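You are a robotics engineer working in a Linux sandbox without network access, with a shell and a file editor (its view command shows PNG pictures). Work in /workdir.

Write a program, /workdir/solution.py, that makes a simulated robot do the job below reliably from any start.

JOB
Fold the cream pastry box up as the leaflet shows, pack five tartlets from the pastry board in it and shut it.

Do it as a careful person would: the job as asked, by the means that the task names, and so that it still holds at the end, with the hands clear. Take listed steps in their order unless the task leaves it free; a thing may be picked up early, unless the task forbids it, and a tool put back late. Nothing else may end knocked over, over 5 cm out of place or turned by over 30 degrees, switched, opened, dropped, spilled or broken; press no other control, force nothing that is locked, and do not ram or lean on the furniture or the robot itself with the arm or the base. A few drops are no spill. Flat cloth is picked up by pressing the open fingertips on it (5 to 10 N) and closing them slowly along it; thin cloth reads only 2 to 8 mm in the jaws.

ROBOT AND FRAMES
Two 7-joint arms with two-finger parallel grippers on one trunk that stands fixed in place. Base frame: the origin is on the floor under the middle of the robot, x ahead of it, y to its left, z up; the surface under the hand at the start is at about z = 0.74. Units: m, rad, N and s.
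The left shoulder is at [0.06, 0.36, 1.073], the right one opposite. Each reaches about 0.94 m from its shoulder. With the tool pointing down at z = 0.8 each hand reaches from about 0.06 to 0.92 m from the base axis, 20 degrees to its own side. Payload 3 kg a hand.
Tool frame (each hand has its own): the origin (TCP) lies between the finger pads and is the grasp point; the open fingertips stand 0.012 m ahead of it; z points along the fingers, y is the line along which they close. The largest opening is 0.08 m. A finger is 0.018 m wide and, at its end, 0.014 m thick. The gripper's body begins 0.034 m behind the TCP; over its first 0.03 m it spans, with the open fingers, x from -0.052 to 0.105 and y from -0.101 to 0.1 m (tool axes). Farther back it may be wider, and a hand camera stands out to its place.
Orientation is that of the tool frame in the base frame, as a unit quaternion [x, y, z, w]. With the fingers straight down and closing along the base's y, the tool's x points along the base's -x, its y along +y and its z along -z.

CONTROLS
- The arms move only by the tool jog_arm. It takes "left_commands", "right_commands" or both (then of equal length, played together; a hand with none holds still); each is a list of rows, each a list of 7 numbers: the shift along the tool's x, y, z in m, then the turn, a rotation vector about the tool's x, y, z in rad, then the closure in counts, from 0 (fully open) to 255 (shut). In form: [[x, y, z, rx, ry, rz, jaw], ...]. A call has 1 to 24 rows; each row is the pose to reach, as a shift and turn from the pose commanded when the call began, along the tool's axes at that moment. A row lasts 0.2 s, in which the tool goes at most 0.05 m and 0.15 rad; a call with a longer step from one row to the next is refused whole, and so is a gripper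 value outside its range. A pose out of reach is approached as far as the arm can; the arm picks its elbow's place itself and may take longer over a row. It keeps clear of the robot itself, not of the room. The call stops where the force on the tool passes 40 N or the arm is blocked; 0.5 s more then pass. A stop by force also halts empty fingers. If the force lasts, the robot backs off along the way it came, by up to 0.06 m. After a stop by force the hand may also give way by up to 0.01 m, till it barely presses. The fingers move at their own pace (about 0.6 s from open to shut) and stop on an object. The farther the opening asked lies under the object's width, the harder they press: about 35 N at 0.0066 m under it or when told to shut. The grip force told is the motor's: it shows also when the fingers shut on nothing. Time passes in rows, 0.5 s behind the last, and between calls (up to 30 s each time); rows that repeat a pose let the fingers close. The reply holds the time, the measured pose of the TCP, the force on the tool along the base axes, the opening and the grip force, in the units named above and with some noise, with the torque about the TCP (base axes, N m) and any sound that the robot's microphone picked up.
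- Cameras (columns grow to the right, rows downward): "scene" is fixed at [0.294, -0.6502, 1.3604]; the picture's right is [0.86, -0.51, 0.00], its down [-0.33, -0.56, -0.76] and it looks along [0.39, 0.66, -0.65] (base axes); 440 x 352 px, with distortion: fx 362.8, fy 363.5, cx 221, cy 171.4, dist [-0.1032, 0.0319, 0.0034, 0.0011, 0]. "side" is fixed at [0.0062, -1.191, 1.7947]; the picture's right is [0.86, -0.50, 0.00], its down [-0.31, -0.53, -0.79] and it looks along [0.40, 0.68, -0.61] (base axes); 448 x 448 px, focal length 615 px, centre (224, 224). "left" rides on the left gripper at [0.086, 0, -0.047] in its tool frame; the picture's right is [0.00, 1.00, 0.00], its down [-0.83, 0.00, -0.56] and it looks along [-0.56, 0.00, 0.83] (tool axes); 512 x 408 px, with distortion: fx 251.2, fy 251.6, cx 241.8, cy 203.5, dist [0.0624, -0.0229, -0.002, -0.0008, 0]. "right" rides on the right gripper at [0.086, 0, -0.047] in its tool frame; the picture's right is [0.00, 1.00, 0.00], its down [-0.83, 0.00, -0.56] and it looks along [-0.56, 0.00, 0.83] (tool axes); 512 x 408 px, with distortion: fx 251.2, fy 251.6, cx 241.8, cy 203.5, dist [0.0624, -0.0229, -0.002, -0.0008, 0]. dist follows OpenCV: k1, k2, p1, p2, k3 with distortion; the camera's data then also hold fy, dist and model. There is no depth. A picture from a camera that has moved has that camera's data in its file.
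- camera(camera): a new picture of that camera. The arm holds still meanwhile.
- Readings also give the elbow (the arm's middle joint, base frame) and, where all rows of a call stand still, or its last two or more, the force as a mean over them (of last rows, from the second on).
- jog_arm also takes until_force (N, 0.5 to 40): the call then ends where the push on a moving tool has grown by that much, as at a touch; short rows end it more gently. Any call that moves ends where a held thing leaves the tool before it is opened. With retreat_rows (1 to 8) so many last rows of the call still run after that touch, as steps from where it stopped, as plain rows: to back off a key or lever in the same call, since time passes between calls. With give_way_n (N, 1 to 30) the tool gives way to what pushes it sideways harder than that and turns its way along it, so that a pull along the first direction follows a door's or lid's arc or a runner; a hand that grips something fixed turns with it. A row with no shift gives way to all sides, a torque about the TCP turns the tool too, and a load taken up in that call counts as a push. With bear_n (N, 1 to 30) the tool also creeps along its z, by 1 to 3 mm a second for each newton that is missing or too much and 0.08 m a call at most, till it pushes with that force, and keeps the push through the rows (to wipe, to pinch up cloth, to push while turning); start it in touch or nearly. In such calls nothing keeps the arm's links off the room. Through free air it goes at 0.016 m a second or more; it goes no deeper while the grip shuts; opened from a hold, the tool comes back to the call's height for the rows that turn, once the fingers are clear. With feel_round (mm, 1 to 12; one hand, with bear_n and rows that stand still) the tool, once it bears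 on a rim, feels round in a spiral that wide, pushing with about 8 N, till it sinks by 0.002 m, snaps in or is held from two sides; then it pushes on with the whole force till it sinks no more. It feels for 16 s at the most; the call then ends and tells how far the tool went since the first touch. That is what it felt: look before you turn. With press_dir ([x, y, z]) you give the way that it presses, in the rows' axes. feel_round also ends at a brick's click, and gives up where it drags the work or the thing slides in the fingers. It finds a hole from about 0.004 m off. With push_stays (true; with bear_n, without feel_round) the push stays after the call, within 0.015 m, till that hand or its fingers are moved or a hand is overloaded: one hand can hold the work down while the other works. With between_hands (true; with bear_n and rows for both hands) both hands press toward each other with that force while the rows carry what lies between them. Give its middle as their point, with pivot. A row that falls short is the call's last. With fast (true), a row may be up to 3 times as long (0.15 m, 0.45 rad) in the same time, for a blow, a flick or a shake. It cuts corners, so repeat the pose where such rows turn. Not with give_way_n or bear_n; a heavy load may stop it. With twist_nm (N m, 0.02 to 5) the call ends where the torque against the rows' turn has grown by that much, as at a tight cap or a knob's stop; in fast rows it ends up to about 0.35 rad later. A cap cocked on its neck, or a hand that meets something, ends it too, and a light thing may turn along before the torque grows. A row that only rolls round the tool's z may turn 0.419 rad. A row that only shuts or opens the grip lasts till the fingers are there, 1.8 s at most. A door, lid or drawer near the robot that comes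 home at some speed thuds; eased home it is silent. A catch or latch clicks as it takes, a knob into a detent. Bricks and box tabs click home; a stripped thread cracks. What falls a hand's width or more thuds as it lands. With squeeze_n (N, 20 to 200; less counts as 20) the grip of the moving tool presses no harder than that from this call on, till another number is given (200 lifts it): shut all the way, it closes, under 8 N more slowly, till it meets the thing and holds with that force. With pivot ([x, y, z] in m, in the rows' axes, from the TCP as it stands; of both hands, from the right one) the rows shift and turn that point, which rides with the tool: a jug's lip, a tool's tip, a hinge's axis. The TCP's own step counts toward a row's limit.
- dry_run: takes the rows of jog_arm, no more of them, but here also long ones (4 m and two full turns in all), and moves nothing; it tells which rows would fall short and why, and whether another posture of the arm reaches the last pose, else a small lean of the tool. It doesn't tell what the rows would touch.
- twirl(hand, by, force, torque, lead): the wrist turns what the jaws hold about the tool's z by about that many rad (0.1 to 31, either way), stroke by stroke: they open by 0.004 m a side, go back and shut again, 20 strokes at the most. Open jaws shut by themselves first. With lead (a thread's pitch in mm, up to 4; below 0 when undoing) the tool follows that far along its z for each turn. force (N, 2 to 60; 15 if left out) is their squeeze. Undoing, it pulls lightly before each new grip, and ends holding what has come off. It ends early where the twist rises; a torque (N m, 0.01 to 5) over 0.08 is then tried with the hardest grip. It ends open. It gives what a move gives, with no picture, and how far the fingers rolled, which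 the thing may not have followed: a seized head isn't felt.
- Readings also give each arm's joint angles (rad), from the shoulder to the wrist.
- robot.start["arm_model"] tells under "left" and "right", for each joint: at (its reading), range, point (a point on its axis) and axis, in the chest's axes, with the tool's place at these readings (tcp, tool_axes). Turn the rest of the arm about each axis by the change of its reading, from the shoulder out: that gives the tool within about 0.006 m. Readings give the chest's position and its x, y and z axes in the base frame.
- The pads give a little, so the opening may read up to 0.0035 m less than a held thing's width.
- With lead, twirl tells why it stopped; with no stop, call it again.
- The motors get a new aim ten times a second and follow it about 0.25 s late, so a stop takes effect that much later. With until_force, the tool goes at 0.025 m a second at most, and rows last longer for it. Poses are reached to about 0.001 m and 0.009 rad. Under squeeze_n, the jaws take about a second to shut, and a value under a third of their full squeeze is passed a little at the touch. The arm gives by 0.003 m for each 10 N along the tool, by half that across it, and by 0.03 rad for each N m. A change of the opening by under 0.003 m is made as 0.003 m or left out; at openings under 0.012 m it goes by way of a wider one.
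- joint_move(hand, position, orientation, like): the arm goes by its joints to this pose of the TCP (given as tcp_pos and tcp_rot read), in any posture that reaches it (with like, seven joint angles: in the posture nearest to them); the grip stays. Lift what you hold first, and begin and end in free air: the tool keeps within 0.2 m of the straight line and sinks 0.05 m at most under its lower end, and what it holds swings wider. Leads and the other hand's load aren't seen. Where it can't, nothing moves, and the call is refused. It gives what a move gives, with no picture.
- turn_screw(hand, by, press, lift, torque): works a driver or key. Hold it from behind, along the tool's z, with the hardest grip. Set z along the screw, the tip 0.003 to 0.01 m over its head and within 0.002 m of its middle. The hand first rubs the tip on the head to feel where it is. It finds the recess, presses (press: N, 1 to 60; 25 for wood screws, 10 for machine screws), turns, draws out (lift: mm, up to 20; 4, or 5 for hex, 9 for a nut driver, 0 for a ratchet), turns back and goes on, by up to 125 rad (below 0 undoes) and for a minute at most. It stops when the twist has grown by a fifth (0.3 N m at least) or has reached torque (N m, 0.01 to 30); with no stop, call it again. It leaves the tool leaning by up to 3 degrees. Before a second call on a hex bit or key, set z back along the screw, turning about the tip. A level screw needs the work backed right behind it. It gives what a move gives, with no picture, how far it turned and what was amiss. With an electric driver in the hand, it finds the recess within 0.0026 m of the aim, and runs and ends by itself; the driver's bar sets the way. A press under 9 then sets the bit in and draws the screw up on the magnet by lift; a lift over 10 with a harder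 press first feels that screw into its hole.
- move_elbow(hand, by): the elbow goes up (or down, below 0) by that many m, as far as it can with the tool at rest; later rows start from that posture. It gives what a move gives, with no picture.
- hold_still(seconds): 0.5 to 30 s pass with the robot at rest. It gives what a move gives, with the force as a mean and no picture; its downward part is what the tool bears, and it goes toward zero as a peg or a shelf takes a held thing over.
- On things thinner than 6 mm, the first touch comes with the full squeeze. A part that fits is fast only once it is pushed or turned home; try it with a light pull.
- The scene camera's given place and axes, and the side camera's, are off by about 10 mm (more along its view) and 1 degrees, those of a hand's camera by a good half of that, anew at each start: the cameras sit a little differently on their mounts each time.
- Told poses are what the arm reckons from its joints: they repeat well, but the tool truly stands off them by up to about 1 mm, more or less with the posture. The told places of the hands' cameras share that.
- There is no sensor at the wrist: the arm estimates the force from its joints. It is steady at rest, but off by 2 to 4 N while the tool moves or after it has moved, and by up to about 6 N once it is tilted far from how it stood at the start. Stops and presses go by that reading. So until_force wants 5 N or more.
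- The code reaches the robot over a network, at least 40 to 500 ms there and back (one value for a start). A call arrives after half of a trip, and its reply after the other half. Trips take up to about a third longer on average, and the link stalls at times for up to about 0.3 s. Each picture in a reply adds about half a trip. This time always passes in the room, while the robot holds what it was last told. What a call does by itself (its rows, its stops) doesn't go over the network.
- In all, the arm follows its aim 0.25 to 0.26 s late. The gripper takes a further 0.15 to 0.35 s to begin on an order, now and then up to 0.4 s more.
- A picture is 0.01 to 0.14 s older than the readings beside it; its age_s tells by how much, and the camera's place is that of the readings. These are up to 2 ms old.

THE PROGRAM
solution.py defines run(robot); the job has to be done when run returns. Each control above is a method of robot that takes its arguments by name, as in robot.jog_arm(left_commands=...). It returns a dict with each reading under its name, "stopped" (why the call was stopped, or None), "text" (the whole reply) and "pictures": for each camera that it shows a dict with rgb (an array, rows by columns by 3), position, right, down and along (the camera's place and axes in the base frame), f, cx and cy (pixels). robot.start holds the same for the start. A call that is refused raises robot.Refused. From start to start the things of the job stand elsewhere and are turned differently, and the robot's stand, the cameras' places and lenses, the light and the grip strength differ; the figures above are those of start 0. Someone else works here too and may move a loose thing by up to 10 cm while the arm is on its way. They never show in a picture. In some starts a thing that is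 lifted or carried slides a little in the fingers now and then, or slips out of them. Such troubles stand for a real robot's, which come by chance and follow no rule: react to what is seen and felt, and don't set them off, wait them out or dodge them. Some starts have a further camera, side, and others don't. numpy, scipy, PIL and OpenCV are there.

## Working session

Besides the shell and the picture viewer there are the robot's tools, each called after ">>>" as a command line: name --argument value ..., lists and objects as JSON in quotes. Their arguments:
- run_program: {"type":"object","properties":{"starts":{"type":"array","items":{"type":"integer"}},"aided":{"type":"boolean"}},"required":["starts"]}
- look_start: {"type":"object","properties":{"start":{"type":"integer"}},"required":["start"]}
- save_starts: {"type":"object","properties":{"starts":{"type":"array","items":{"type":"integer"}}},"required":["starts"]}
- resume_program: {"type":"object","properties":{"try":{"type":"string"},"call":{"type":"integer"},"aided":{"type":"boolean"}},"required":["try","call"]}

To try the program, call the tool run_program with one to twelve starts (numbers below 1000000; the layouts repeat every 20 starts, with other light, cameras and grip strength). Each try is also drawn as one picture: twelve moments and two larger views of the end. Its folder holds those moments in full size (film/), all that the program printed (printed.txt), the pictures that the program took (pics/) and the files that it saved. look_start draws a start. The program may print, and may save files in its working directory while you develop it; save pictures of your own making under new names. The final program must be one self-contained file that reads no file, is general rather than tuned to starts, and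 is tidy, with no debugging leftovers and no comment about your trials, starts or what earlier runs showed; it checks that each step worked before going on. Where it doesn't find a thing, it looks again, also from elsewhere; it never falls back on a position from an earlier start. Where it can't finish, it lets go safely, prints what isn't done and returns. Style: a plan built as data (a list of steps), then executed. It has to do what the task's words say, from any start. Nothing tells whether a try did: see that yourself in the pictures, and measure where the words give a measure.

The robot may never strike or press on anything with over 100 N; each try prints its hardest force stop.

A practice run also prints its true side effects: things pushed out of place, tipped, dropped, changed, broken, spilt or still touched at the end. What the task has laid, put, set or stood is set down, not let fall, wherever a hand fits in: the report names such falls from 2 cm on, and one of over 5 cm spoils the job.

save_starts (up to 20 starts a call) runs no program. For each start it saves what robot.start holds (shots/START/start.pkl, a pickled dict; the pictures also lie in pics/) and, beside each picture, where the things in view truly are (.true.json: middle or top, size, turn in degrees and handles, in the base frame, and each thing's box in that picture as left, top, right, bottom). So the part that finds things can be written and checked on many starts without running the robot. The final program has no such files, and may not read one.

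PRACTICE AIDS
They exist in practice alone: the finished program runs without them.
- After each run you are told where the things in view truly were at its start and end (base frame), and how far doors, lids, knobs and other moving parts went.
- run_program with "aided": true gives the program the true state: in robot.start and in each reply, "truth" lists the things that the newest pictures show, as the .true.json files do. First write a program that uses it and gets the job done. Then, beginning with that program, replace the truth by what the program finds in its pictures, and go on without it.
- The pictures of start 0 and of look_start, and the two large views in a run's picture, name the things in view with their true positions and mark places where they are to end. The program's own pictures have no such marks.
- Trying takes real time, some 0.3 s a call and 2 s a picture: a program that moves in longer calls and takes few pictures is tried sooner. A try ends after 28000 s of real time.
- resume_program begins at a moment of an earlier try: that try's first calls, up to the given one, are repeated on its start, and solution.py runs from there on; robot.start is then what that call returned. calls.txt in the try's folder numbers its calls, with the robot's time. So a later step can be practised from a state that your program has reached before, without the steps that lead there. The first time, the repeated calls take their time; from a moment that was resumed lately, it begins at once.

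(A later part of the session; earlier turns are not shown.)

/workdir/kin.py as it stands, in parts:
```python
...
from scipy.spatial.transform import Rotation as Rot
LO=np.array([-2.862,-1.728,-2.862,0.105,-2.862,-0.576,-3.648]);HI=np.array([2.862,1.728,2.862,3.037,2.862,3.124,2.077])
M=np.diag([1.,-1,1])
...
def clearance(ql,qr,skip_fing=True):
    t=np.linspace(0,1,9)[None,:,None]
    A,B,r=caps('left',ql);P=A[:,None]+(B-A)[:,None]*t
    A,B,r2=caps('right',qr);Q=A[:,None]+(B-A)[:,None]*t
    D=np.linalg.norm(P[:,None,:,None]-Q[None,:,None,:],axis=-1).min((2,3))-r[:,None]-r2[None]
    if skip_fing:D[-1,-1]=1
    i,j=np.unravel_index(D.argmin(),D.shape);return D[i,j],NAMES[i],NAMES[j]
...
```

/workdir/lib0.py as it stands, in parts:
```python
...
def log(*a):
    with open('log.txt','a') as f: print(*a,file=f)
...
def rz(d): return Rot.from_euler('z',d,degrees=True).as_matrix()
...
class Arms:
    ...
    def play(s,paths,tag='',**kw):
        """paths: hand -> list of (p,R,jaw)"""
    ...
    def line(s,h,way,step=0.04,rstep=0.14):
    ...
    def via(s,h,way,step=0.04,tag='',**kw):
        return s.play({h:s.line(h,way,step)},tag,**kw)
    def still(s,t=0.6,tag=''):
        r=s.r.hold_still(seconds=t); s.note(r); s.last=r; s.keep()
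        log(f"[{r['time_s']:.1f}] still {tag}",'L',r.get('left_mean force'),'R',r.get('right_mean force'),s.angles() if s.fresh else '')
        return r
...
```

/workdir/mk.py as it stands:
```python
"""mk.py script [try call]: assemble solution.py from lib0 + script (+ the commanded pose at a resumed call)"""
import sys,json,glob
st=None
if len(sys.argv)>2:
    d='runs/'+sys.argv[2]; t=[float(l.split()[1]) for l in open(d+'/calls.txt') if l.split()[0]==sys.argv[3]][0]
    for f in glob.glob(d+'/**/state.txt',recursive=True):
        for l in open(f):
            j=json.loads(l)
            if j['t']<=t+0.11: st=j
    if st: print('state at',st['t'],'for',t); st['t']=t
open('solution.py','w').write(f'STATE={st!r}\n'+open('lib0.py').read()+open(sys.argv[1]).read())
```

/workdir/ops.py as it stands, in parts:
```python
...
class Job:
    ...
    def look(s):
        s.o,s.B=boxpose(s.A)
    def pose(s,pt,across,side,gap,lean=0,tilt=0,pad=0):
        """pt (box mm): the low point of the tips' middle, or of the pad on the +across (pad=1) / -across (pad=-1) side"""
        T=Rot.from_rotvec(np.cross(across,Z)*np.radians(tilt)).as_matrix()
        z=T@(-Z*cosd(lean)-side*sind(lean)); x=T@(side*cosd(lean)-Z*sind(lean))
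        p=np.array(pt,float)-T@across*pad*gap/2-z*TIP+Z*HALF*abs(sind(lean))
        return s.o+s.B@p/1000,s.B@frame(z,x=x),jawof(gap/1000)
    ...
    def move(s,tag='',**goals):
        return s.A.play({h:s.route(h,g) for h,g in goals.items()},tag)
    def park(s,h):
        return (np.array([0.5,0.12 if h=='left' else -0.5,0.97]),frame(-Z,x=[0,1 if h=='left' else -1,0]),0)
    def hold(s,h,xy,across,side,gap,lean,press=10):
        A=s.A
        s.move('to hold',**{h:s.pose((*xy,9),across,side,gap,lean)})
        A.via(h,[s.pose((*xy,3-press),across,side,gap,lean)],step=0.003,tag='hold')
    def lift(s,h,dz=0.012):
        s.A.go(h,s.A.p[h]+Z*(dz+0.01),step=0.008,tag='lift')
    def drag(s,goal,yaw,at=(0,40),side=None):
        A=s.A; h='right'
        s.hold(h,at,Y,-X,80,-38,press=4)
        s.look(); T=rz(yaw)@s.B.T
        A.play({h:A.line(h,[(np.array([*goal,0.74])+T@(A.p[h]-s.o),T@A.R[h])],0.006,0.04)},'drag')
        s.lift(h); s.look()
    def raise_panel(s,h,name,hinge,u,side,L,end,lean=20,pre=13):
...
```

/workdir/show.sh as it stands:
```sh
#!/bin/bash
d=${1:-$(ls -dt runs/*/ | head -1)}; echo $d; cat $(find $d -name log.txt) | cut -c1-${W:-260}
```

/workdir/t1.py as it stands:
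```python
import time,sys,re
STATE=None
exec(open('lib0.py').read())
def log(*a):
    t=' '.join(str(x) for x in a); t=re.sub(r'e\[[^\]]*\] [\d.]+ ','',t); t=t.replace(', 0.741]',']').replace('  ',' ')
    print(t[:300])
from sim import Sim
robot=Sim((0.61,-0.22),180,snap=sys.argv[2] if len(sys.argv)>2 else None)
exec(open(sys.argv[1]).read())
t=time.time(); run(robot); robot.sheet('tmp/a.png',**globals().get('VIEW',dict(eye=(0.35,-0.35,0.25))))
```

View /workdir/tmp/a.png

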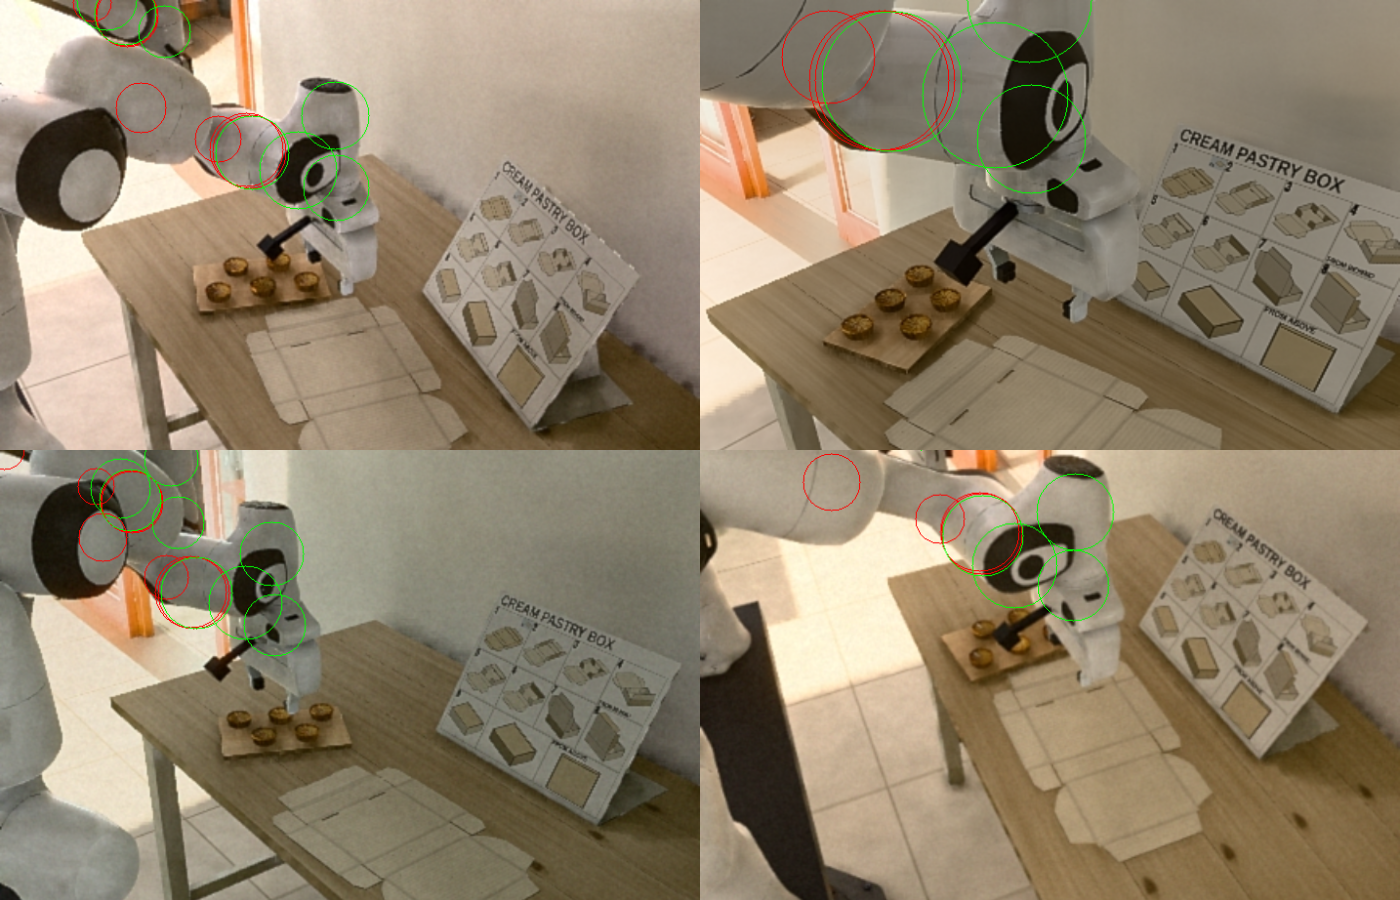

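```bash
cd /workdir && sed -i 's/LO=np.array(\[-2.862,-1.728,-2.862,0.105/LO=np.array([-2.862,-1.728,-2.862,0.5/' kin.py && python3 - <<'E'
s=open('mk.py').read()
s=s.replace("+open(sys.argv[1]).read())","+open(sys.argv[1]).read().replace(\"exec(open('ops.py').read())\",open('ops.py').read()))")
open('mk.py','w').write(s)
open('clr.py','w').write('''"""clr.py: arm-arm clearance and postures from the newest run's joint readings"""
import glob,json,sys,numpy as np,kin,os
d=sys.argv[1] if len(sys.argv)>1 else max(glob.glob('runs/*/'),key=os.path.getmtime)
for l in open(glob.glob(d+'/**/state.txt',recursive=True)[0]):
    j=json.loads(l); c=kin.clearance(j['q']['left'],j['q']['right'])
    if c[0]<float(os.environ.get('C',0.02)): print(j['t'],f'{c[0]*1000:.0f}',c[1:],*[np.round(j['q'][h],2) for h in('left','right')])
''')
E
cat > e.py <<'E'
exec(open('ops.py').read())
def run(robot):
    J=Job(robot); A=J.A
    J.drag((0.61,-0.22),180)
    J.move(left=J.park('left'),right=J.park('right'))
    r=robot.move_elbow(hand='right',by=-0.08); log(r['text']); A.last=r
    J.hold('left',(-40,-45),X,-Y,80,22)
    J.raise_panel('right','right side',(96.5,20),X,Y,48,137,lean=23)
    J.lift('left'); J.look(); J.move(right=J.pose((-150,25,100),-X,Y,80,24))
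    J.hold('left',(30,-50),X,-Y,80,5)
    J.raise_panel('right','left side',(-96.5,30),-X,Y,48,137,lean=24)
    J.lift('left')
E
python3 mk.py e.py
```

```text
(no output)
```

>>> run_program --starts '[0]' --aided true

```text
start 0: the program ran to its end; ended at 74 s after 31 calls; force stops 0; side effects: none; picture: runs/014_start0/film.png
truly, at the start (base frame, m): cream pastry box middle [0.665, -0.058, 0.741], turned 169.0 degrees; tartlet middle [0.637, 0.191, 0.761], turned -83.0 degrees; cream pastry box inside top [0.665, -0.059, 0.743], turned 169.0 degrees; tartlet middle [0.717, 0.164, 0.761], turned -58.0 degrees; tartlet middle [0.557, 0.217, 0.761], turned -108.0 degrees; tartlet middle [0.702, 0.253, 0.761], turned -8.0 degrees; tartlet middle [0.622, 0.28, 0.761], turned -33.0 degrees; cream pastry box back wall middle [0.646, -0.154, 0.741], turned to -0.0 degrees (shut 90.0, open 0.0); cream pastry box right back ear middle [0.528, -0.131, 0.741], turned to 0.0 degrees (shut 90.0, open 0.0); cream pastry box right lid wing middle [0.52, -0.228, 0.741], turned to 0.0 degrees (shut 90.0, open 0.0); cream pastry box lid middle [0.629, -0.246, 0.741], turned to 0.0 degrees (shut 90.0, open 0.0); cream pastry box right side middle [0.546, -0.035, 0.741], turned to 0.0 degrees (shut 90.0, open 0.0); cream pastry box lid flap middle [0.612, -0.333, 0.741], turned to 0.0 degrees (shut 90.0, open 0.0); cream pastry box left back ear middle [0.765, -0.176, 0.741], turned to 0.0 degrees (shut 90.0, open 0.0); cream pastry box left lid wing middle [0.736, -0.269, 0.741], turned to 0.0 degrees (shut 90.0, open 0.0); cream pastry box left side middle [0.783, -0.081, 0.741], turned to 0.0 degrees (shut 90.0, open 0.0)
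truly, at the end (base frame, m): cream pastry box middle [0.636, -0.166, 0.742], turned 176.0 degrees; tartlet middle [0.637, 0.191, 0.761], turned -83.0 degrees; cream pastry box inside top [0.636, -0.168, 0.743], turned 176.0 degrees; tartlet middle [0.717, 0.164, 0.761], turned -58.0 degrees; tartlet middle [0.557, 0.217, 0.761], turned -108.0 degrees; tartlet middle [0.702, 0.253, 0.761], turned -8.0 degrees; tartlet middle [0.622, 0.28, 0.761], turned -33.0 degrees; cream pastry box front wall middle [0.644, -0.068, 0.742], turned to 0.0 degrees (shut 90.0, open 0.0); cream pastry box left side middle [0.742, -0.174, 0.764], turned to 67.7 degrees (shut 90.0, open 0.0); cream pastry box wall top middle [0.646, -0.041, 0.742], turned to 0.0 degrees (shut 90.0, open 0.0); cream pastry box left back ear middle [0.735, -0.272, 0.764], turned to -0.7 degrees (shut 90.0, open 0.0); cream pastry box inner wall middle [0.648, -0.014, 0.742], turned to -0.0 degrees (shut 90.0, open 0.0); cream pastry box right front ear middle [0.524, -0.057, 0.742], turned to 0.0 degrees (shut 90.0, open 0.0); cream pastry box right side middle [0.516, -0.157, 0.742], turned to 0.0 degrees (shut 90.0, open 0.0); cream pastry box back wall middle [0.629, -0.264, 0.742], turned to -0.0 degrees (shut 90.0, open 0.0); cream pastry box left front ear middle [0.75, -0.074, 0.764], turned to -0.8 degrees (shut 90.0, open 0.0)
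truly, parts that move: cream pastry box back wall turns from 90 (shut) to 0 (open) degrees: -0 at the start, -0 to -0 on the way, -0 at the end; cream pastry box right back ear turns from 90 (shut) to 0 (open) degrees: 0 at the start, 0 to 0 on the way, 0 at the end; cream pastry box right lid wing turns from 90 (shut) to 0 (open) degrees: 0 at the start, 0 to 0 on the way, 0 at the end; cream pastry box lid turns from 90 (shut) to 0 (open) degrees: 0 at the start, 0 to 0 on the way, 0 at the end; cream pastry box right side turns from 90 (shut) to 0 (open) degrees: 0 at the start, 0 to 0 on the way, 0 at the end; cream pastry box lid flap turns from 90 (shut) to 0 (open) degrees: 0 at the start, 0 to 0 on the way, 0 at the end; cream pastry box left back ear turns from 90 (shut) to 0 (open) degrees: 0 at the start, -0.7 to 0 on the way, -0.7 at the end; cream pastry box left lid wing turns from 90 (shut) to 0 (open) degrees: 0 at the start, 0 to 0 on the way, 0 at the end
```

```bash
cd /workdir && ./show.sh; C=0.04 python3 clr.py
```

```text
runs/014_start0/
[5.4] to hold r: e[-0.3  0.1 -0.3] 0.4 F[-0.1  1.1 -1. ] g80.0  | box [0.665, -0.058, 0.741] 169.0 t0 
[6.6] to hold r: e[-0.4  0.3 -0.2] 0.0 F[-2.3  1.   1.1] g80.0  | box [0.665, -0.058, 0.741] 169.0 t0 
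[8.0] hold r: e[-0.6 -0.3  4. ] 0.1 F[-3.1 -1.5 11.1] g80.0  | box [0.665, -0.058, 0.741] 169.0 t0 
[13.5] drag r: e[0.2 1.7 3.9] 0.1 F[0.  5.1 9.4] g80.0  | box [0.637, -0.145, 0.741] 174.0 t0 
[15.1] drag r: e[0.8 1.7 4. ] 0.3 F[-1.6  5.7 11.4] g79.8  | box [0.631, -0.165, 0.741] 174.0 t0 
[16.3] lift r: e[-0.5  0.2 -0.5] 0.1 F[-0.8  0.9 -0.1] g80.0  | box [0.631, -0.165, 0.742] 174.0 t0 
[20.2]  l: e[-0.4 -0.2  0. ] 0.2 F[-0.7  0.3 -1.8] g80.0 r: e[-0.1 -0.2  0.7] 0.3 F[-1.   0.6  1.7] g80.0  | box [0.631, -0.165, 0.742] 174.0 t0 
time_s: 22.4
left_tcp_pos: [0.4997, 0.1198, 0.9701]
left_tcp_rot: [0.707, 0.707, -0.002, 0.0]
left_ft_force: [0.8, 1.2, 0.0]
left_torque: [-0.19, -0.01, 0.1]
left_finger_gap: 0.08
left_gripper_force: 0.0
left_joint angles: [0.3, -0.002, 0.199, 2.353, 0.005, 0.789, -1.075]
left_elbow: [0.1321, 0.321, 1.389]
right_tcp_pos: [0.5, -0.5001, 0.97]
right_tcp_rot: [-0.706, 0.708, 0.001, 0.0]
right_ft_force: [-0.3, 0.1, 1.8]
right_torque: [-0.09, -0.07, -0.13]
right_finger_gap: 0.08
right_gripper_force: 0.1
right_joint angles: [1.159, -0.754, -1.412, 2.416, -0.873, 1.08, -1.25]
right_elbow: [0.052, -0.5821, 1.312]
chest position: [0.0001, -0.0003, 1.0731]
chest axes: [[1.0, 0.0, 0.0], [0.0, 1.0, 0.0001], [0.0, -0.0001, 1.0]]
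[25.4] to hold l: e[-0.2  0.1  0.4] 0.2 F[-1.7 -0.5  2.1] g80.0  | box [0.631, -0.165, 0.742] 174.0 t0 
[27.3] hold l: e[ 0.6 -1.   9.9] 0.1 F[-6.1  3.5 15.3] g80.0  | box [0.631, -0.166, 0.741] 174.0 t0 
[30.1] to edge r: e[-0.5  0.1 -0.2] 0.1 F[0.1 2.2 3. ] g80.0  | box [0.632, -0.166, 0.741] 174.0 t0 
[32.7] in r: e[-4.7  0.3  0.4] 1.1 F[-12.4  -1.8   7.2] g80.0  | box [0.636, -0.165, 0.741] 175.0 t0 
[34.8] arc25 r: e[-0.1 -0.1 -0.4] 0.1 F[ 0.9  1.  -0.8] g80.0  | box [0.639, -0.165, 0.741] 176.0 t0 
[36.2] release r: e[-0.4 -0.5  0.5] 0.2 F[ 0.4  2.2 -0.2] g80.0  | box [0.639, -0.165, 0.741] 176.0 t0 
[39.0] in r: e[-5.3 -0.6  0.4] 0.8 F[-14.3  -1.7   4.7] g80.0  | box [0.641, -0.164, 0.741] 177.0 t0 
[41.1] arc50 r: e[-0.6 -0.6 -0.1] 0.3 F[-0.7  0.6  1.2] g80.0  | box [0.644, -0.163, 0.741] 178.0 t0 
[44.3] push137 r: e[-0.9 -0.2 -0.3] 0.2 F[1.5 1.3 1.4] g80.0  | box [0.644, -0.164, 0.741] 178.0 t0 
[46.1] off r: e[-0.9 -0.5  0.3] 0.3 F[1.2 2.2 0.4] g80.0  | box [0.644, -0.164, 0.741] 178.0 t0 
[47.5] lift l: e[-0.3 -0.5  0.5] 0.2 F[0.  1.  0.4] g80.0  | box [0.642, -0.164, 0.742] 178.0 t0 
[49.8]  r: e[-0.2  0.3  0.1] 0.2 F[0.7 1.  0.5] g80.0  | box [0.642, -0.164, 0.742] 178.0 t0 
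[52.2] to hold l: e[ 0.3 -0.3  0.9] 0.2 F[ 0.7 -0.2  2.6] g80.0  | box [0.642, -0.164, 0.742] 178.0 t0 
[54.0] hold l: e[ 0.5 -0.7  9.7] 0.2 F[-5.3  5.8 20.1] g80.0  | box [0.642, -0.165, 0.741] 178.0 t0 
[55.7] to edge r: e[-0.5 -0.   0.2] 0.2 F[0.6 1.  1.4] g80.0  | box [0.642, -0.165, 0.741] 178.0 t0 
[58.3] in r: e[ 5.1 -4.8  2.6] 1.2 F[14.2 -1.6  0.9] g80.0  | box [0.638, -0.166, 0.741] 176.0 t0 LS=2
[60.3] arc25 r: e[ 3.9 -4.9  2.8] 1.2 F[12.7 -4.2  3.1] g80.0  | box [0.637, -0.166, 0.741] 176.0 t0 LS=28
[61.8] release r: e[ 0.1 -0.3  0.4] 0.2 F[ 0.  -0.1  2.9] g80.0  | box [0.638, -0.166, 0.741] 176.0 t0 LS=9
[64.4] in r: e[ 5.1 -3.4  2.8] 1.1 F[14.1 -1.5  1.8] g80.0  | box [0.636, -0.167, 0.741] 175.0 t0 LS=11
[66.5] arc50 r: e[ 1.2 -2.9  0.1] 0.8 F[ 5.4 -2.7  1.7] g80.0  | box [0.636, -0.167, 0.741] 175.0 t0 LS=48
[69.7] push137 r: e[ 0.6 -0.2  1.7] 0.2 F[3.1 3.3 3.2] g80.0  | box [0.636, -0.167, 0.741] 175.0 t0 LS=135
[72.3] off r: e[ 0.2 -0.3 -0.1] 0.2 F[0.2 2.1 1.1] g80.0  | box [0.636, -0.167, 0.741] 175.0 t0 LBE=-1 LFE=-1 LS=68
[73.5] lift l: e[-0.4  0.2 -0.2] 0.2 F[-1.5 -1.7 -1.7] g80.0  | box [0.636, -0.166, 0.742] 176.0 t0 LBE=-1 LFE=-1 LS=68
44.3 34 ('block', 'hand') [ 0.4   1.14  0.31  1.2   0.1   0.66 -1.23] [ 2.31 -1.06 -2.16  2.1  -0.99  0.5  -0.79]
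69.7 33 ('block', 'hand') [ 0.59  0.98  0.13  1.42 -0.06  0.7  -0.91] [ 2.33 -1.16 -2.12  1.9  -0.86  0.67 -0.9 ]
```

```bash
cd /workdir && grep -n "move_elbow" runs/014_start0/calls.txt && cat > e.py <<'E'
exec(open('ops.py').read())
def run(robot):
    J=Job(robot); A=J.A; global log; L0=log
    for lean,tilt,d,z0,n in((0,-2.5,9,0,3),(0,-2.5,6,-1.5,3),(0,-2.5,9,-1.5,1),(12,-2.5,9,-1,3),(24,-2.5,9,-1.5,3),(24,-2.5,6,-1.5,3),(0,-1.8,9,-1.5,3),(0,-5,9,-1.5,3)):
      for sx,name in((1,'right side'),(-1,'left side')):
        log=lambda *a:L0(*a) if any('stop' in str(x) or 'reach' in str(x) for x in a) else None
        if sx==1 and (lean,tilt,d,z0)==(0,-2.5,9,0): J.hold('left',(0,-50),X,-Y,80,24,press=12)
        J.look(); u=X*sx; at=lambda r,z:J.pose(np.array([96.5*sx,25,0])+u*r+Z*z,u,Y,80,lean,tilt,pad=1)
        A.via('right',[at(55,25),at(55,6)]); A.via('right',[at(53,z0),at(48-d,z0)],step=0.003)
        r=A.last; e=(np.array(r['right_tcp_pos'])-A.p['right'])*1000; o0=J.o; J.look(); sh=(J.o-o0)[0]*1000
        a0=A.parts[name]['now']; J.o=o0
        A.play({'right':[at(48-d-0.7*i/n,z0+(8-z0)*i/n) for i in range(1,n+1)]}); a1=A.parts[name]['now']; r1=A.last; e1=(np.array(r1['right_tcp_pos'])-A.p['right'])*1000
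        A.still(1); a2=A.parts[name]['now']
        L0(sx,(lean,tilt,d,z0,n),'in e',e.round(1),'F',r['right_ft_force'],f'shift {sh:.1f} a {a0}','| up e',e1.round(1),r1['right_ft_force'],'a',a1,a2,A.parts['box']['yaw'])
        A.via('right',[at(55,8),at(55,25)],step=0.01)
E
python3 mk.py e.py
```

```text
8:8 22.4 s move_elbow
```

```bash
cd /workdir && python3 - <<'E'
s=open('e.py').read().replace("    for lean,tilt","    J.move(right=J.pose((150,25,100),X,Y,80,12))\n    for lean,tilt",1)
open('e.py','w').write(s)
E
python3 mk.py e.py 014_start0 8
```

```text
state at 20.2 for 22.4
```

>>> resume_program --try "014_start0" --call 8 --aided true

```text
start 0: the program crashed; ended at 51 s after 16 calls; force stops 2, the hardest at 48 N; side effects: tart box is still touched; picture: runs/015_start0/film.png
truly, at the start (base frame, m): cream pastry box middle [0.665, -0.058, 0.741], turned 169.0 degrees; tartlet middle [0.637, 0.191, 0.761], turned -83.0 degrees; cream pastry box inside top [0.665, -0.059, 0.743], turned 169.0 degrees; tartlet middle [0.717, 0.164, 0.761], turned -58.0 degrees; tartlet middle [0.557, 0.217, 0.761], turned -108.0 degrees; tartlet middle [0.702, 0.253, 0.761], turned -8.0 degrees; tartlet middle [0.622, 0.28, 0.761], turned -33.0 degrees; cream pastry box back wall middle [0.646, -0.154, 0.741], turned to -0.0 degrees (shut 90.0, open 0.0); cream pastry box right back ear middle [0.528, -0.131, 0.741], turned to 0.0 degrees (shut 90.0, open 0.0); cream pastry box right lid wing middle [0.52, -0.228, 0.741], turned to 0.0 degrees (shut 90.0, open 0.0); cream pastry box lid middle [0.629, -0.246, 0.741], turned to 0.0 degrees (shut 90.0, open 0.0); cream pastry box right side middle [0.546, -0.035, 0.741], turned to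 0.0 degrees (shut 90.0, open 0.0); cream pastry box lid flap middle [0.612, -0.333, 0.741], turned to 0.0 degrees (shut 90.0, open 0.0); cream pastry box left back ear middle [0.765, -0.176, 0.741], turned to 0.0 degrees (shut 90.0, open 0.0); cream pastry box left lid wing middle [0.736, -0.269, 0.741], turned to 0.0 degrees (shut 90.0, open 0.0); cream pastry box left side middle [0.783, -0.081, 0.741], turned to 0.0 degrees (shut 90.0, open 0.0)
truly, at the end (base frame, m): cream pastry box middle [0.618, -0.167, 0.741], turned 173.0 degrees; tartlet middle [0.637, 0.191, 0.761], turned -83.0 degrees; cream pastry box inside top [0.618, -0.169, 0.743], turned 173.0 degrees; tartlet middle [0.717, 0.164, 0.761], turned -58.0 degrees; tartlet middle [0.557, 0.217, 0.761], turned -108.0 degrees; tartlet middle [0.702, 0.253, 0.761], turned -8.0 degrees; tartlet middle [0.622, 0.28, 0.761], turned -33.0 degrees; cream pastry box front wall middle [0.629, -0.07, 0.742], turned to 0.0 degrees (shut 90.0, open 0.0); cream pastry box wall top middle [0.632, -0.043, 0.742], turned to 0.0 degrees (shut 90.0, open 0.0); cream pastry box back wall middle [0.607, -0.265, 0.741], turned to -0.0 degrees (shut 90.0, open 0.0); cream pastry box inner wall middle [0.635, -0.016, 0.742], turned to -0.0 degrees (shut 90.0, open 0.0); cream pastry box left side middle [0.738, -0.181, 0.742], turned to 0.1 degrees (shut 90.0, open 0.0); cream pastry box left back ear middle [0.726, -0.278, 0.742], turned to 0.0 degrees (shut 90.0, open 0.0); cream pastry box right front ear middle [0.51, -0.054, 0.742], turned to 0.0 degrees (shut 90.0, open 0.0); cream pastry box right side middle [0.498, -0.154, 0.742], turned to 0.3 degrees (shut 90.0, open 0.0); cream pastry box left front ear middle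 [0.749, -0.082, 0.742], turned to 0.0 degrees (shut 90.0, open 0.0)
truly, parts that move: cream pastry box back wall turns from 90 (shut) to 0 (open) degrees: -0 at the start, -0 to -0 on the way, -0 at the end; cream pastry box right back ear turns from 90 (shut) to 0 (open) degrees: 0 at the start, 0 to 0 on the way, 0 at the end; cream pastry box right lid wing turns from 90 (shut) to 0 (open) degrees: 0 at the start, 0 to 0 on the way, 0 at the end; cream pastry box lid turns from 90 (shut) to 0 (open) degrees: 0 at the start, 0 to 0 on the way, 0 at the end; cream pastry box right side turns from 90 (shut) to 0 (open) degrees: 0 at the start, 0 to 7 on the way, 0.3 at the end; cream pastry box lid flap turns from 90 (shut) to 0 (open) degrees: 0 at the start, 0 to 0 on the way, 0 at the end; cream pastry box left back ear turns from 90 (shut) to 0 (open) degrees: 0 at the start, 0 to 0 on the way, 0 at the end; cream pastry box left lid wing turns from 90 (shut) to 0 (open) degrees: 0 at the start, 0 to 0 on the way, 0 at the end
Traceback (most recent call last):
  File "solution.py", line 179, in run
    A.play({'right':[at(48-d-0.7*i/n,z0+(8-z0)*i/n) for i in range(1,n+1)]}); a1=A.parts[name]['now']; r1=A.last; e1=(np.array(r1['right_tcp_pos'])-A.p['right'])*1000
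    ~~~~~~^^^^^^^^^^^^^^^^^^^^^^^^^^^^^^^^^^^^^^^^^^^^^^^^^^^^^^^^^^^^^^^^^^
  File "solution.py", line 57, in play
    s.last=s.r.jog_arm(**args,**kw); s.note(s.last); s.n+=1
           ~~~~~~~~~~~^^^^^^^^^^^^^
Refused: row 1 steps farther than a row can; nothing moved
```

```bash
cd /workdir && ./show.sh; C=0.01 python3 clr.py | head -5
```

```text
runs/015_start0/
state restored
[25.0]  r: e[0.2 0.  0.1] 0.1 F[-0.8  0.6  0.7] g80.0  | box [0.631, -0.165, 0.742] 174.0 t0 
1 (0, -2.5, 9, 0, 3) in e [-4.2 -0.   0.5] F [-11.5, -1.7, 7.5] shift 3.9 a 0.0 | up e [-3.1  0.3 -1.7] [-7.2, -1.5, -1.0] a 7.0 7.0 175.0
-1 (0, -2.5, 9, 0, 3) in e [ 3.9 -3.8  1.3] F [12.1, -4.9, 1.3] shift -3.9 a 0.6 | up e [ 3.2 -2.5 -0.2] [9.9, -2.5, 0.4] a 8.4 8.6 174.0
[47.5]  r: e[135.9 -18.   19.2] 3.2 F[ 0.3  1.1 -0.3] g80.0  | box [0.625, -0.167, 0.742] 173.0 t0  stopped in row 4 (left hand): the force on the tool passed its limit at 48 N (the readings are from after the stop) (hand on the other arm)
[50.7]  r: e[ 50.1 -10.7  15.4] 5.1 F[0.5 0.5 0.1] g80.0  | box [0.618, -0.167, 0.741] 173.0 t0  stopped in row 13 (right hand): the force on the tool passed its limit at 42 N (the readings are from after the stop) (hand on the other arm)
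47.5 1 ('block', 'block') [ 0.36  1.01  0.36  1.48  0.16  0.5  -1.31] [ 2.53 -1.02 -2.19  1.86 -1.09  0.9  -0.54]
50.7 1 ('block', 'block') [ 0.36  0.99  0.37  1.54  0.14  0.44 -1.35] [ 2.49 -1.01 -2.17  1.92 -1.07  0.89 -0.48]
```

```bash
cd /workdir && sed -i 's/96.5\*sx,25,0/96.5*sx,42,0/; s/J.pose((150,25,100)/J.pose((150,42,100)/' e.py && python3 - <<'E'
s=open('e.py').read().replace("((0,-2.5,9,0,3),(0,-2.5,6,-1.5,3),(0,-2.5,9,-1.5,1),(12,-2.5,9,-1,3),(24,-2.5,9,-1.5,3),(24,-2.5,6,-1.5,3),(0,-1.8,9,-1.5,3),(0,-5,9,-1.5,3))","((0,-2.5,9,0,3),(0,-2.5,6,-1.5,3),(6,-2.5,9,-1,3),(12,-2.5,9,-1,3),(24,-2.5,9,-1.5,3),(24,-2.5,9,1,3),(0,-1.8,9,-1.5,3),(0,-5,9,-1.5,3),(0,-2.5,9,1,3))")
open('e.py','w').write(s)
E
python3 mk.py e.py 014_start0 8
```

```text
state at 20.2 for 22.4
```

>>> resume_program --try "014_start0" --call 8 --aided true

```text
start 0: the program ran to its end; ended at 185 s after 93 calls; force stops 0; side effects: tart box is still touched; picture: runs/016_start0/film.png
truly, at the start (base frame, m): cream pastry box middle [0.665, -0.058, 0.741], turned 169.0 degrees; tartlet middle [0.637, 0.191, 0.761], turned -83.0 degrees; cream pastry box inside top [0.665, -0.059, 0.743], turned 169.0 degrees; tartlet middle [0.717, 0.164, 0.761], turned -58.0 degrees; tartlet middle [0.557, 0.217, 0.761], turned -108.0 degrees; tartlet middle [0.702, 0.253, 0.761], turned -8.0 degrees; tartlet middle [0.622, 0.28, 0.761], turned -33.0 degrees; cream pastry box back wall middle [0.646, -0.154, 0.741], turned to -0.0 degrees (shut 90.0, open 0.0); cream pastry box right back ear middle [0.528, -0.131, 0.741], turned to 0.0 degrees (shut 90.0, open 0.0); cream pastry box right lid wing middle [0.52, -0.228, 0.741], turned to 0.0 degrees (shut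 90.0, open 0.0); cream pastry box lid middle [0.629, -0.246, 0.741], turned to 0.0 degrees (shut 90.0, open 0.0); cream pastry box right side middle [0.546, -0.035, 0.741], turned to 0.0 degrees (shut 90.0, open 0.0); cream pastry box lid flap middle [0.612, -0.333, 0.741], turned to 0.0 degrees (shut 90.0, open 0.0); cream pastry box left back ear middle [0.765, -0.176, 0.741], turned to 0.0 degrees (shut 90.0, open 0.0); cream pastry box left lid wing middle [0.736, -0.269, 0.741], turned to 0.0 degrees (shut 90.0, open 0.0); cream pastry box left side middle [0.783, -0.081, 0.741], turned to 0.0 degrees (shut 90.0, open 0.0)
truly, at the end (base frame, m): cream pastry box middle [0.635, -0.163, 0.741], turned 177.0 degrees; tartlet middle [0.637, 0.191, 0.761], turned -83.0 degrees; cream pastry box inside top [0.635, -0.165, 0.743], turned 177.0 degrees; tartlet middle [0.717, 0.164, 0.761], turned -58.0 degrees; tartlet middle [0.557, 0.217, 0.761], turned -108.0 degrees; tartlet middle [0.622, 0.28, 0.761], turned -33.0 degrees; cream pastry box front wall middle [0.641, -0.065, 0.741], turned to 0.0 degrees (shut 90.0, open 0.0); cream pastry box left side middle [0.756, -0.17, 0.742], turned to 0.2 degrees (shut 90.0, open 0.0); cream pastry box left back ear middle [0.75, -0.268, 0.742], turned to 0.0 degrees (shut 90.0, open 0.0); cream pastry box wall top middle [0.643, -0.038, 0.742], turned to -0.0 degrees (shut 90.0, open 0.0); cream pastry box inner wall middle [0.645, -0.011, 0.742], turned to -0.0 degrees (shut 90.0, open 0.0); cream pastry box right front ear middle [0.521, -0.056, 0.742], turned to 0.0 degrees (shut 90.0, open 0.0); cream pastry box left front ear middle [0.762, -0.07, 0.742], turned to -0.0 degrees (shut 90.0, open 0.0); cream pastry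 box right side middle [0.515, -0.156, 0.742], turned to 0.4 degrees (shut 90.0, open 0.0); cream pastry box back wall middle [0.629, -0.261, 0.742], turned to 0.0 degrees (shut 90.0, open 0.0); cream pastry box left lid wing middle [0.734, -0.364, 0.742], turned to 0.0 degrees (shut 90.0, open 0.0)
truly, parts that move: cream pastry box back wall turns from 90 (shut) to 0 (open) degrees: -0 at the start, -0 to -0 on the way, 0 at the end; cream pastry box right back ear turns from 90 (shut) to 0 (open) degrees: 0 at the start, 0 to 0 on the way, 0 at the end; cream pastry box right lid wing turns from 90 (shut) to 0 (open) degrees: 0 at the start, 0 to 0 on the way, 0 at the end; cream pastry box lid turns from 90 (shut) to 0 (open) degrees: 0 at the start, 0 to 0 on the way, 0 at the end; cream pastry box right side turns from 90 (shut) to 0 (open) degrees: 0 at the start, 0 to 8.3 on the way, 0.4 at the end; cream pastry box lid flap turns from 90 (shut) to 0 (open) degrees: 0 at the start, 0 to 0 on the way, 0 at the end; cream pastry box left back ear turns from 90 (shut) to 0 (open) degrees: 0 at the start, 0 to 0 on the way, 0 at the end; cream pastry box left lid wing turns from 90 (shut) to 0 (open) degrees: 0 at the start, 0 to 0 on the way, 0 at the end
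```

```bash
cd /workdir && ./show.sh; C=0.005 python3 clr.py | head -5
```

```text
runs/016_start0/
state restored
[24.9]  r: e[0.2 0.5 0.4] 0.2 F[-0.9  0.9  0.9] g80.0  | box [0.631, -0.165, 0.742] 174.0 t0 
1 (0, -2.5, 9, 0, 3) in e [-3.9  0.   0.5] F [-11.0, -1.6, 6.9] shift 4.1 a 0.0 | up e [-3.   0.6 -1.5] [-6.1, 0.9, -1.7] a 7.1 7.1 175.0
-1 (0, -2.5, 9, 0, 3) in e [ 2.7 -3.4  1.5] F [11.0, -3.9, 1.1] shift -4.5 a 0.8 | up e [ 2.5 -2.5  0.7] [10.6, -1.9, 0.4] a 9.4 9.4 174.0
1 (0, -2.5, 6, -1.5, 3) in e [-3.1  0.5  2. ] F [-11.3, -1.6, 7.9] shift 2.0 a 0.1 | up e [-1.1 -0.3 -2. ] [-4.8, -0.3, -0.5] a 6.5 6.5 175.0
-1 (0, -2.5, 6, -1.5, 3) in e [ 4.1 -1.2  2.1] F [9.9, 1.3, 3.0] shift -1.1 a 0.1 | up e [ 3.1 -1.8 -0.5] [7.8, -0.3, 0.6] a 8.1 8.1 174.0
1 (6, -2.5, 9, -1, 3) in e [-2.3  0.9  1.1] F [-10.6, -1.1, 8.0] shift 4.5 a 0.2 | up e [0.5 0.2 0. ] [-1.4, 1.2, 1.8] a 1.2 1.2 177.0
-1 (6, -2.5, 9, -1, 3) in e [ 3.2 -2.9  1.7] F [11.2, -2.0, 1.9] shift -4.3 a 0.2 | up e [ 2.5 -2.4 -0.3] [10.4, -0.2, 0.5] a 8.6 8.6 175.0
1 (12, -2.5, 9, -1, 3) in e [-4.5  0.2  1.4] F [-14.3, -3.0, 9.3] shift 3.0 a 0.9 | up e [-2.4  0.3 -1.1] [-6.7, -0.8, -1.2] a 8.3 8.3 177.0
-1 (12, -2.5, 9, -1, 3) in e [ 3.8 -2.8  1.4] F [10.0, -2.2, 0.9] shift -3.7 a 0.1 | up e [ 2.7 -2.4 -0.2] [10.8, -0.7, -1.4] a 8.7 8.7 175.0
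1 (24, -2.5, 9, -1.5, 3) in e [-5.1  0.4  1.8] F [-12.3, -0.8, 9.8] shift 2.5 a 0.0 | up e [-2.5  0.1 -2. ] [-7.9, -0.1, 0.0] a 6.5 6.5 177.0
-1 (24, -2.5, 9, -1.5, 3) in e [ 4.1 -2.6  2.2] F [12.2, -1.8, 3.2] shift -3.3 a 0.1 | up e [ 2.6 -2.9  0. ] [9.1, -1.2, -0.8] a 8.8 8.8 175.0
1 (24, -2.5, 9, 1, 3) in e [-3.7 -0.1 -0.6] F [-7.7, -2.5, 3.4] shift 4.0 a -0.0 | up e [-2.4  0.7 -1.6] [-6.7, -0.1, -0.2] a 6.9 6.9 178.0
-1 (24, -2.5, 9, 1, 3) in e [ 3.5 -3.3  0.5] F [10.0, -3.3, -0.2] shift -3.9 a 0.9 | up e [ 3.  -2.6 -0.7] [8.3, -2.2, -0.9] a 8.4 8.4 176.0
1 (0, -1.8, 9, -1.5, 3) in e [-4.8  0.6  2.3] F [-13.4, -2.4, 11.9] shift 3.3 a 0.1 | up e [-2.7  0.1 -2.1] [-6.1, 1.3, -0.8] a 6.6 6.6 178.0
-1 (0, -1.8, 9, -1.5, 3) in e [ 4.  -2.3  2.6] F [11.5, -1.7, 3.0] shift -3.8 a 0.6 | up e [ 2.8 -1.8 -0.5] [9.5, -1.4, -0.3] a 8.1 8.1 176.0
1 (0, -5, 9, -1.5, 3) in e [-5.5  0.1  1.8] F [-14.3, -0.6, 10.6] shift 2.2 a 0.0 | up e [-2.4 -0.1 -1.4] [-5.0, 0.7, 0.6] a 6.7 6.7 178.0
-1 (0, -5, 9, -1.5, 3) in e [ 4.2 -3.   2.6] F [12.8, -3.2, 1.5] shift -3.5 a 0.1 | up e [ 3.2 -2.4  1.1] [11.4, -1.8, 0.3] a 9.4 9.4 176.0
1 (0, -2.5, 9, 1, 3) in e [-3.7 -0.4 -0.6] F [-8.9, -2.5, 2.4] shift 3.9 a -0.0 | up e [-2.8  0.5 -1.7] [-7.1, 0.2, -0.6] a 6.7 6.8 178.0
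-1 (0, -2.5, 9, 1, 3) in e [ 3.4 -3.2  0.8] F [12.7, -2.5, 0.5] shift -4.1 a 1.3 | up e [ 2.6 -2.2  0.1] [11.1, -1.8, 0.9] a 8.7 8.7 176.0
```

```bash
cd /workdir
cat > e.py <<'E'
exec(open('ops.py').read())
def run(robot):
    J=Job(robot); A=J.A; global log; L0=log; h='right'
    log=lambda *a:L0(*a) if any('stop' in str(x) or 'reach' in str(x) for x in a) else None
    for lean,press,st in((0,1.5,.004),(20,1.5,.004),(20,4,.004),(38,1.5,.004),(38,4,.002),(50,1.5,.004),(50,4,.004)):
        J.look(); J.hold(h,(0,40),X,Y,80,lean,press) if lean<25 else J.hold(h,(0,40),X,-Y,80,-lean,press)
        out=[]
        for d,a in(((0,-.03),0),((0,.03),0),((-.03,0),0),((.03,0),0),((0,0),15),((0,0),-15)):
            J.look(); o0,B0=J.o,J.B
            A.play({h:A.line(h,[(A.p[h]+[*d,0],rz(a)@A.R[h])],st,st*10)}); J.look()
            out.append(f"{((J.o-o0)[:2]@d)/0.03**2:.2f}" if not a else f"{Rot.from_matrix(J.B@B0.T).as_rotvec()[2]/np.radians(a):.2f}")
        L0((lean,press,st),'pull,push,-x,+x,rot+,rot-',*out,A.last['right_ft_force'])
        J.lift(h)
E
python3 mk.py e.py 014_start0 8
```

```text
state at 20.2 for 22.4
```

>>> resume_program --try "014_start0" --call 8 --aided true

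```text
start 0: the program ran to its end; ended at 160 s after 64 calls; force stops 0; side effects: none; picture: runs/017_start0/film.png
truly, at the start (base frame, m): cream pastry box middle [0.665, -0.058, 0.741], turned 169.0 degrees; tartlet middle [0.637, 0.191, 0.761], turned -83.0 degrees; cream pastry box inside top [0.665, -0.059, 0.743], turned 169.0 degrees; tartlet middle [0.717, 0.164, 0.761], turned -58.0 degrees; tartlet middle [0.557, 0.217, 0.761], turned -108.0 degrees; tartlet middle [0.702, 0.253, 0.761], turned -8.0 degrees; tartlet middle [0.622, 0.28, 0.761], turned -33.0 degrees; cream pastry box back wall middle [0.646, -0.154, 0.741], turned to -0.0 degrees (shut 90.0, open 0.0); cream pastry box right back ear middle [0.528, -0.131, 0.741], turned to 0.0 degrees (shut 90.0, open 0.0); cream pastry box right lid wing middle [0.52, -0.228, 0.741], turned to 0.0 degrees (shut 90.0, open 0.0); cream pastry box lid middle [0.629, -0.246, 0.741], turned to 0.0 degrees (shut 90.0, open 0.0); cream pastry box right side middle [0.546, -0.035, 0.741], turned to 0.0 degrees (shut 90.0, open 0.0); cream pastry box lid flap middle [0.612, -0.333, 0.741], turned to 0.0 degrees (shut 90.0, open 0.0); cream pastry box left back ear middle [0.765, -0.176, 0.741], turned to 0.0 degrees (shut 90.0, open 0.0); cream pastry box left lid wing middle [0.736, -0.269, 0.741], turned to 0.0 degrees (shut 90.0, open 0.0); cream pastry box left side middle [0.783, -0.081, 0.741], turned to 0.0 degrees (shut 90.0, open 0.0)
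truly, at the end (base frame, m): cream pastry box middle [0.642, -0.14, 0.742], turned 173.0 degrees; tartlet middle [0.637, 0.191, 0.761], turned -83.0 degrees; cream pastry box inside top [0.641, -0.142, 0.743], turned 173.0 degrees; tartlet middle [0.717, 0.164, 0.761], turned -58.0 degrees; tartlet middle [0.557, 0.217, 0.761], turned -108.0 degrees; tartlet middle [0.702, 0.253, 0.761], turned -8.0 degrees; tartlet middle [0.622, 0.28, 0.761], turned -33.0 degrees; cream pastry box back wall middle [0.63, -0.238, 0.742], turned to 0.0 degrees (shut 90.0, open 0.0); cream pastry box left back ear middle [0.75, -0.251, 0.742], turned to 0.1 degrees (shut 90.0, open 0.0); cream pastry box right back ear middle [0.511, -0.224, 0.742], turned to 0.1 degrees (shut 90.0, open 0.0); cream pastry box lid middle [0.62, -0.33, 0.742], turned to -0.0 degrees (shut 90.0, open 0.0); cream pastry box left side middle [0.762, -0.154, 0.742], turned to 0.0 degrees (shut 90.0, open 0.0); cream pastry box right side middle [0.522, -0.127, 0.742], turned to 0.0 degrees (shut 90.0, open 0.0); cream pastry box front wall middle [0.653, -0.043, 0.742], turned to 0.0 degrees (shut 90.0, open 0.0); cream pastry box left lid wing middle [0.729, -0.346, 0.742], turned to 0.0 degrees (shut 90.0, open 0.0); cream pastry box right lid wing middle [0.51, -0.321, 0.742], turned to 0.0 degrees (shut 90.0, open 0.0)
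truly, parts that move: cream pastry box back wall turns from 90 (shut) to 0 (open) degrees: -0 at the start, -0 to -0 on the way, 0 at the end; cream pastry box right back ear turns from 90 (shut) to 0 (open) degrees: 0 at the start, 0 to 0.1 on the way, 0.1 at the end; cream pastry box right lid wing turns from 90 (shut) to 0 (open) degrees: 0 at the start, 0 to 0 on the way, 0 at the end; cream pastry box lid turns from 90 (shut) to 0 (open) degrees: 0 at the start, 0 to 0 on the way, -0 at the end; cream pastry box right side turns from 90 (shut) to 0 (open) degrees: 0 at the start, 0 to 0 on the way, 0 at the end; cream pastry box lid flap turns from 90 (shut) to 0 (open) degrees: 0 at the start, 0 to 0 on the way, 0 at the end; cream pastry box left back ear turns from 90 (shut) to 0 (open) degrees: 0 at the start, 0 to 0.1 on the way, 0.1 at the end; cream pastry box left lid wing turns from 90 (shut) to 0 (open) degrees: 0 at the start, 0 to 0 on the way, 0 at the end
```

```bash
cd /workdir && ./show.sh
```

```text
runs/017_start0/
state restored
(0, 1.5, 0.004) pull,push,-x,+x,rot+,rot- 0.58 0.64 0.54 0.50 0.05 0.07 [-0.8, 0.3, 6.9]
(20, 1.5, 0.004) pull,push,-x,+x,rot+,rot- 0.65 0.67 0.62 0.68 0.06 0.05 [1.3, 1.4, 4.8]
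(20, 4, 0.004) pull,push,-x,+x,rot+,rot- 0.83 0.80 0.75 0.74 0.06 0.04 [1.1, -1.1, 9.4]
(38, 1.5, 0.004) pull,push,-x,+x,rot+,rot- 0.70 0.68 0.60 0.60 0.09 0.07 [0.4, 2.9, 6.1]
(38, 4, 0.002) pull,push,-x,+x,rot+,rot- 0.89 0.77 0.80 0.74 0.05 0.06 [1.1, -1.5, 11.0]
(50, 1.5, 0.004) pull,push,-x,+x,rot+,rot- 0.01 0.15 0.00 0.00 -0.00 -0.00 [-0.6, 2.5, 6.5]
(50, 4, 0.004) pull,push,-x,+x,rot+,rot- 0.01 0.34 0.00 0.00 0.00 -0.00 [-1.0, 1.5, 10.8]
```

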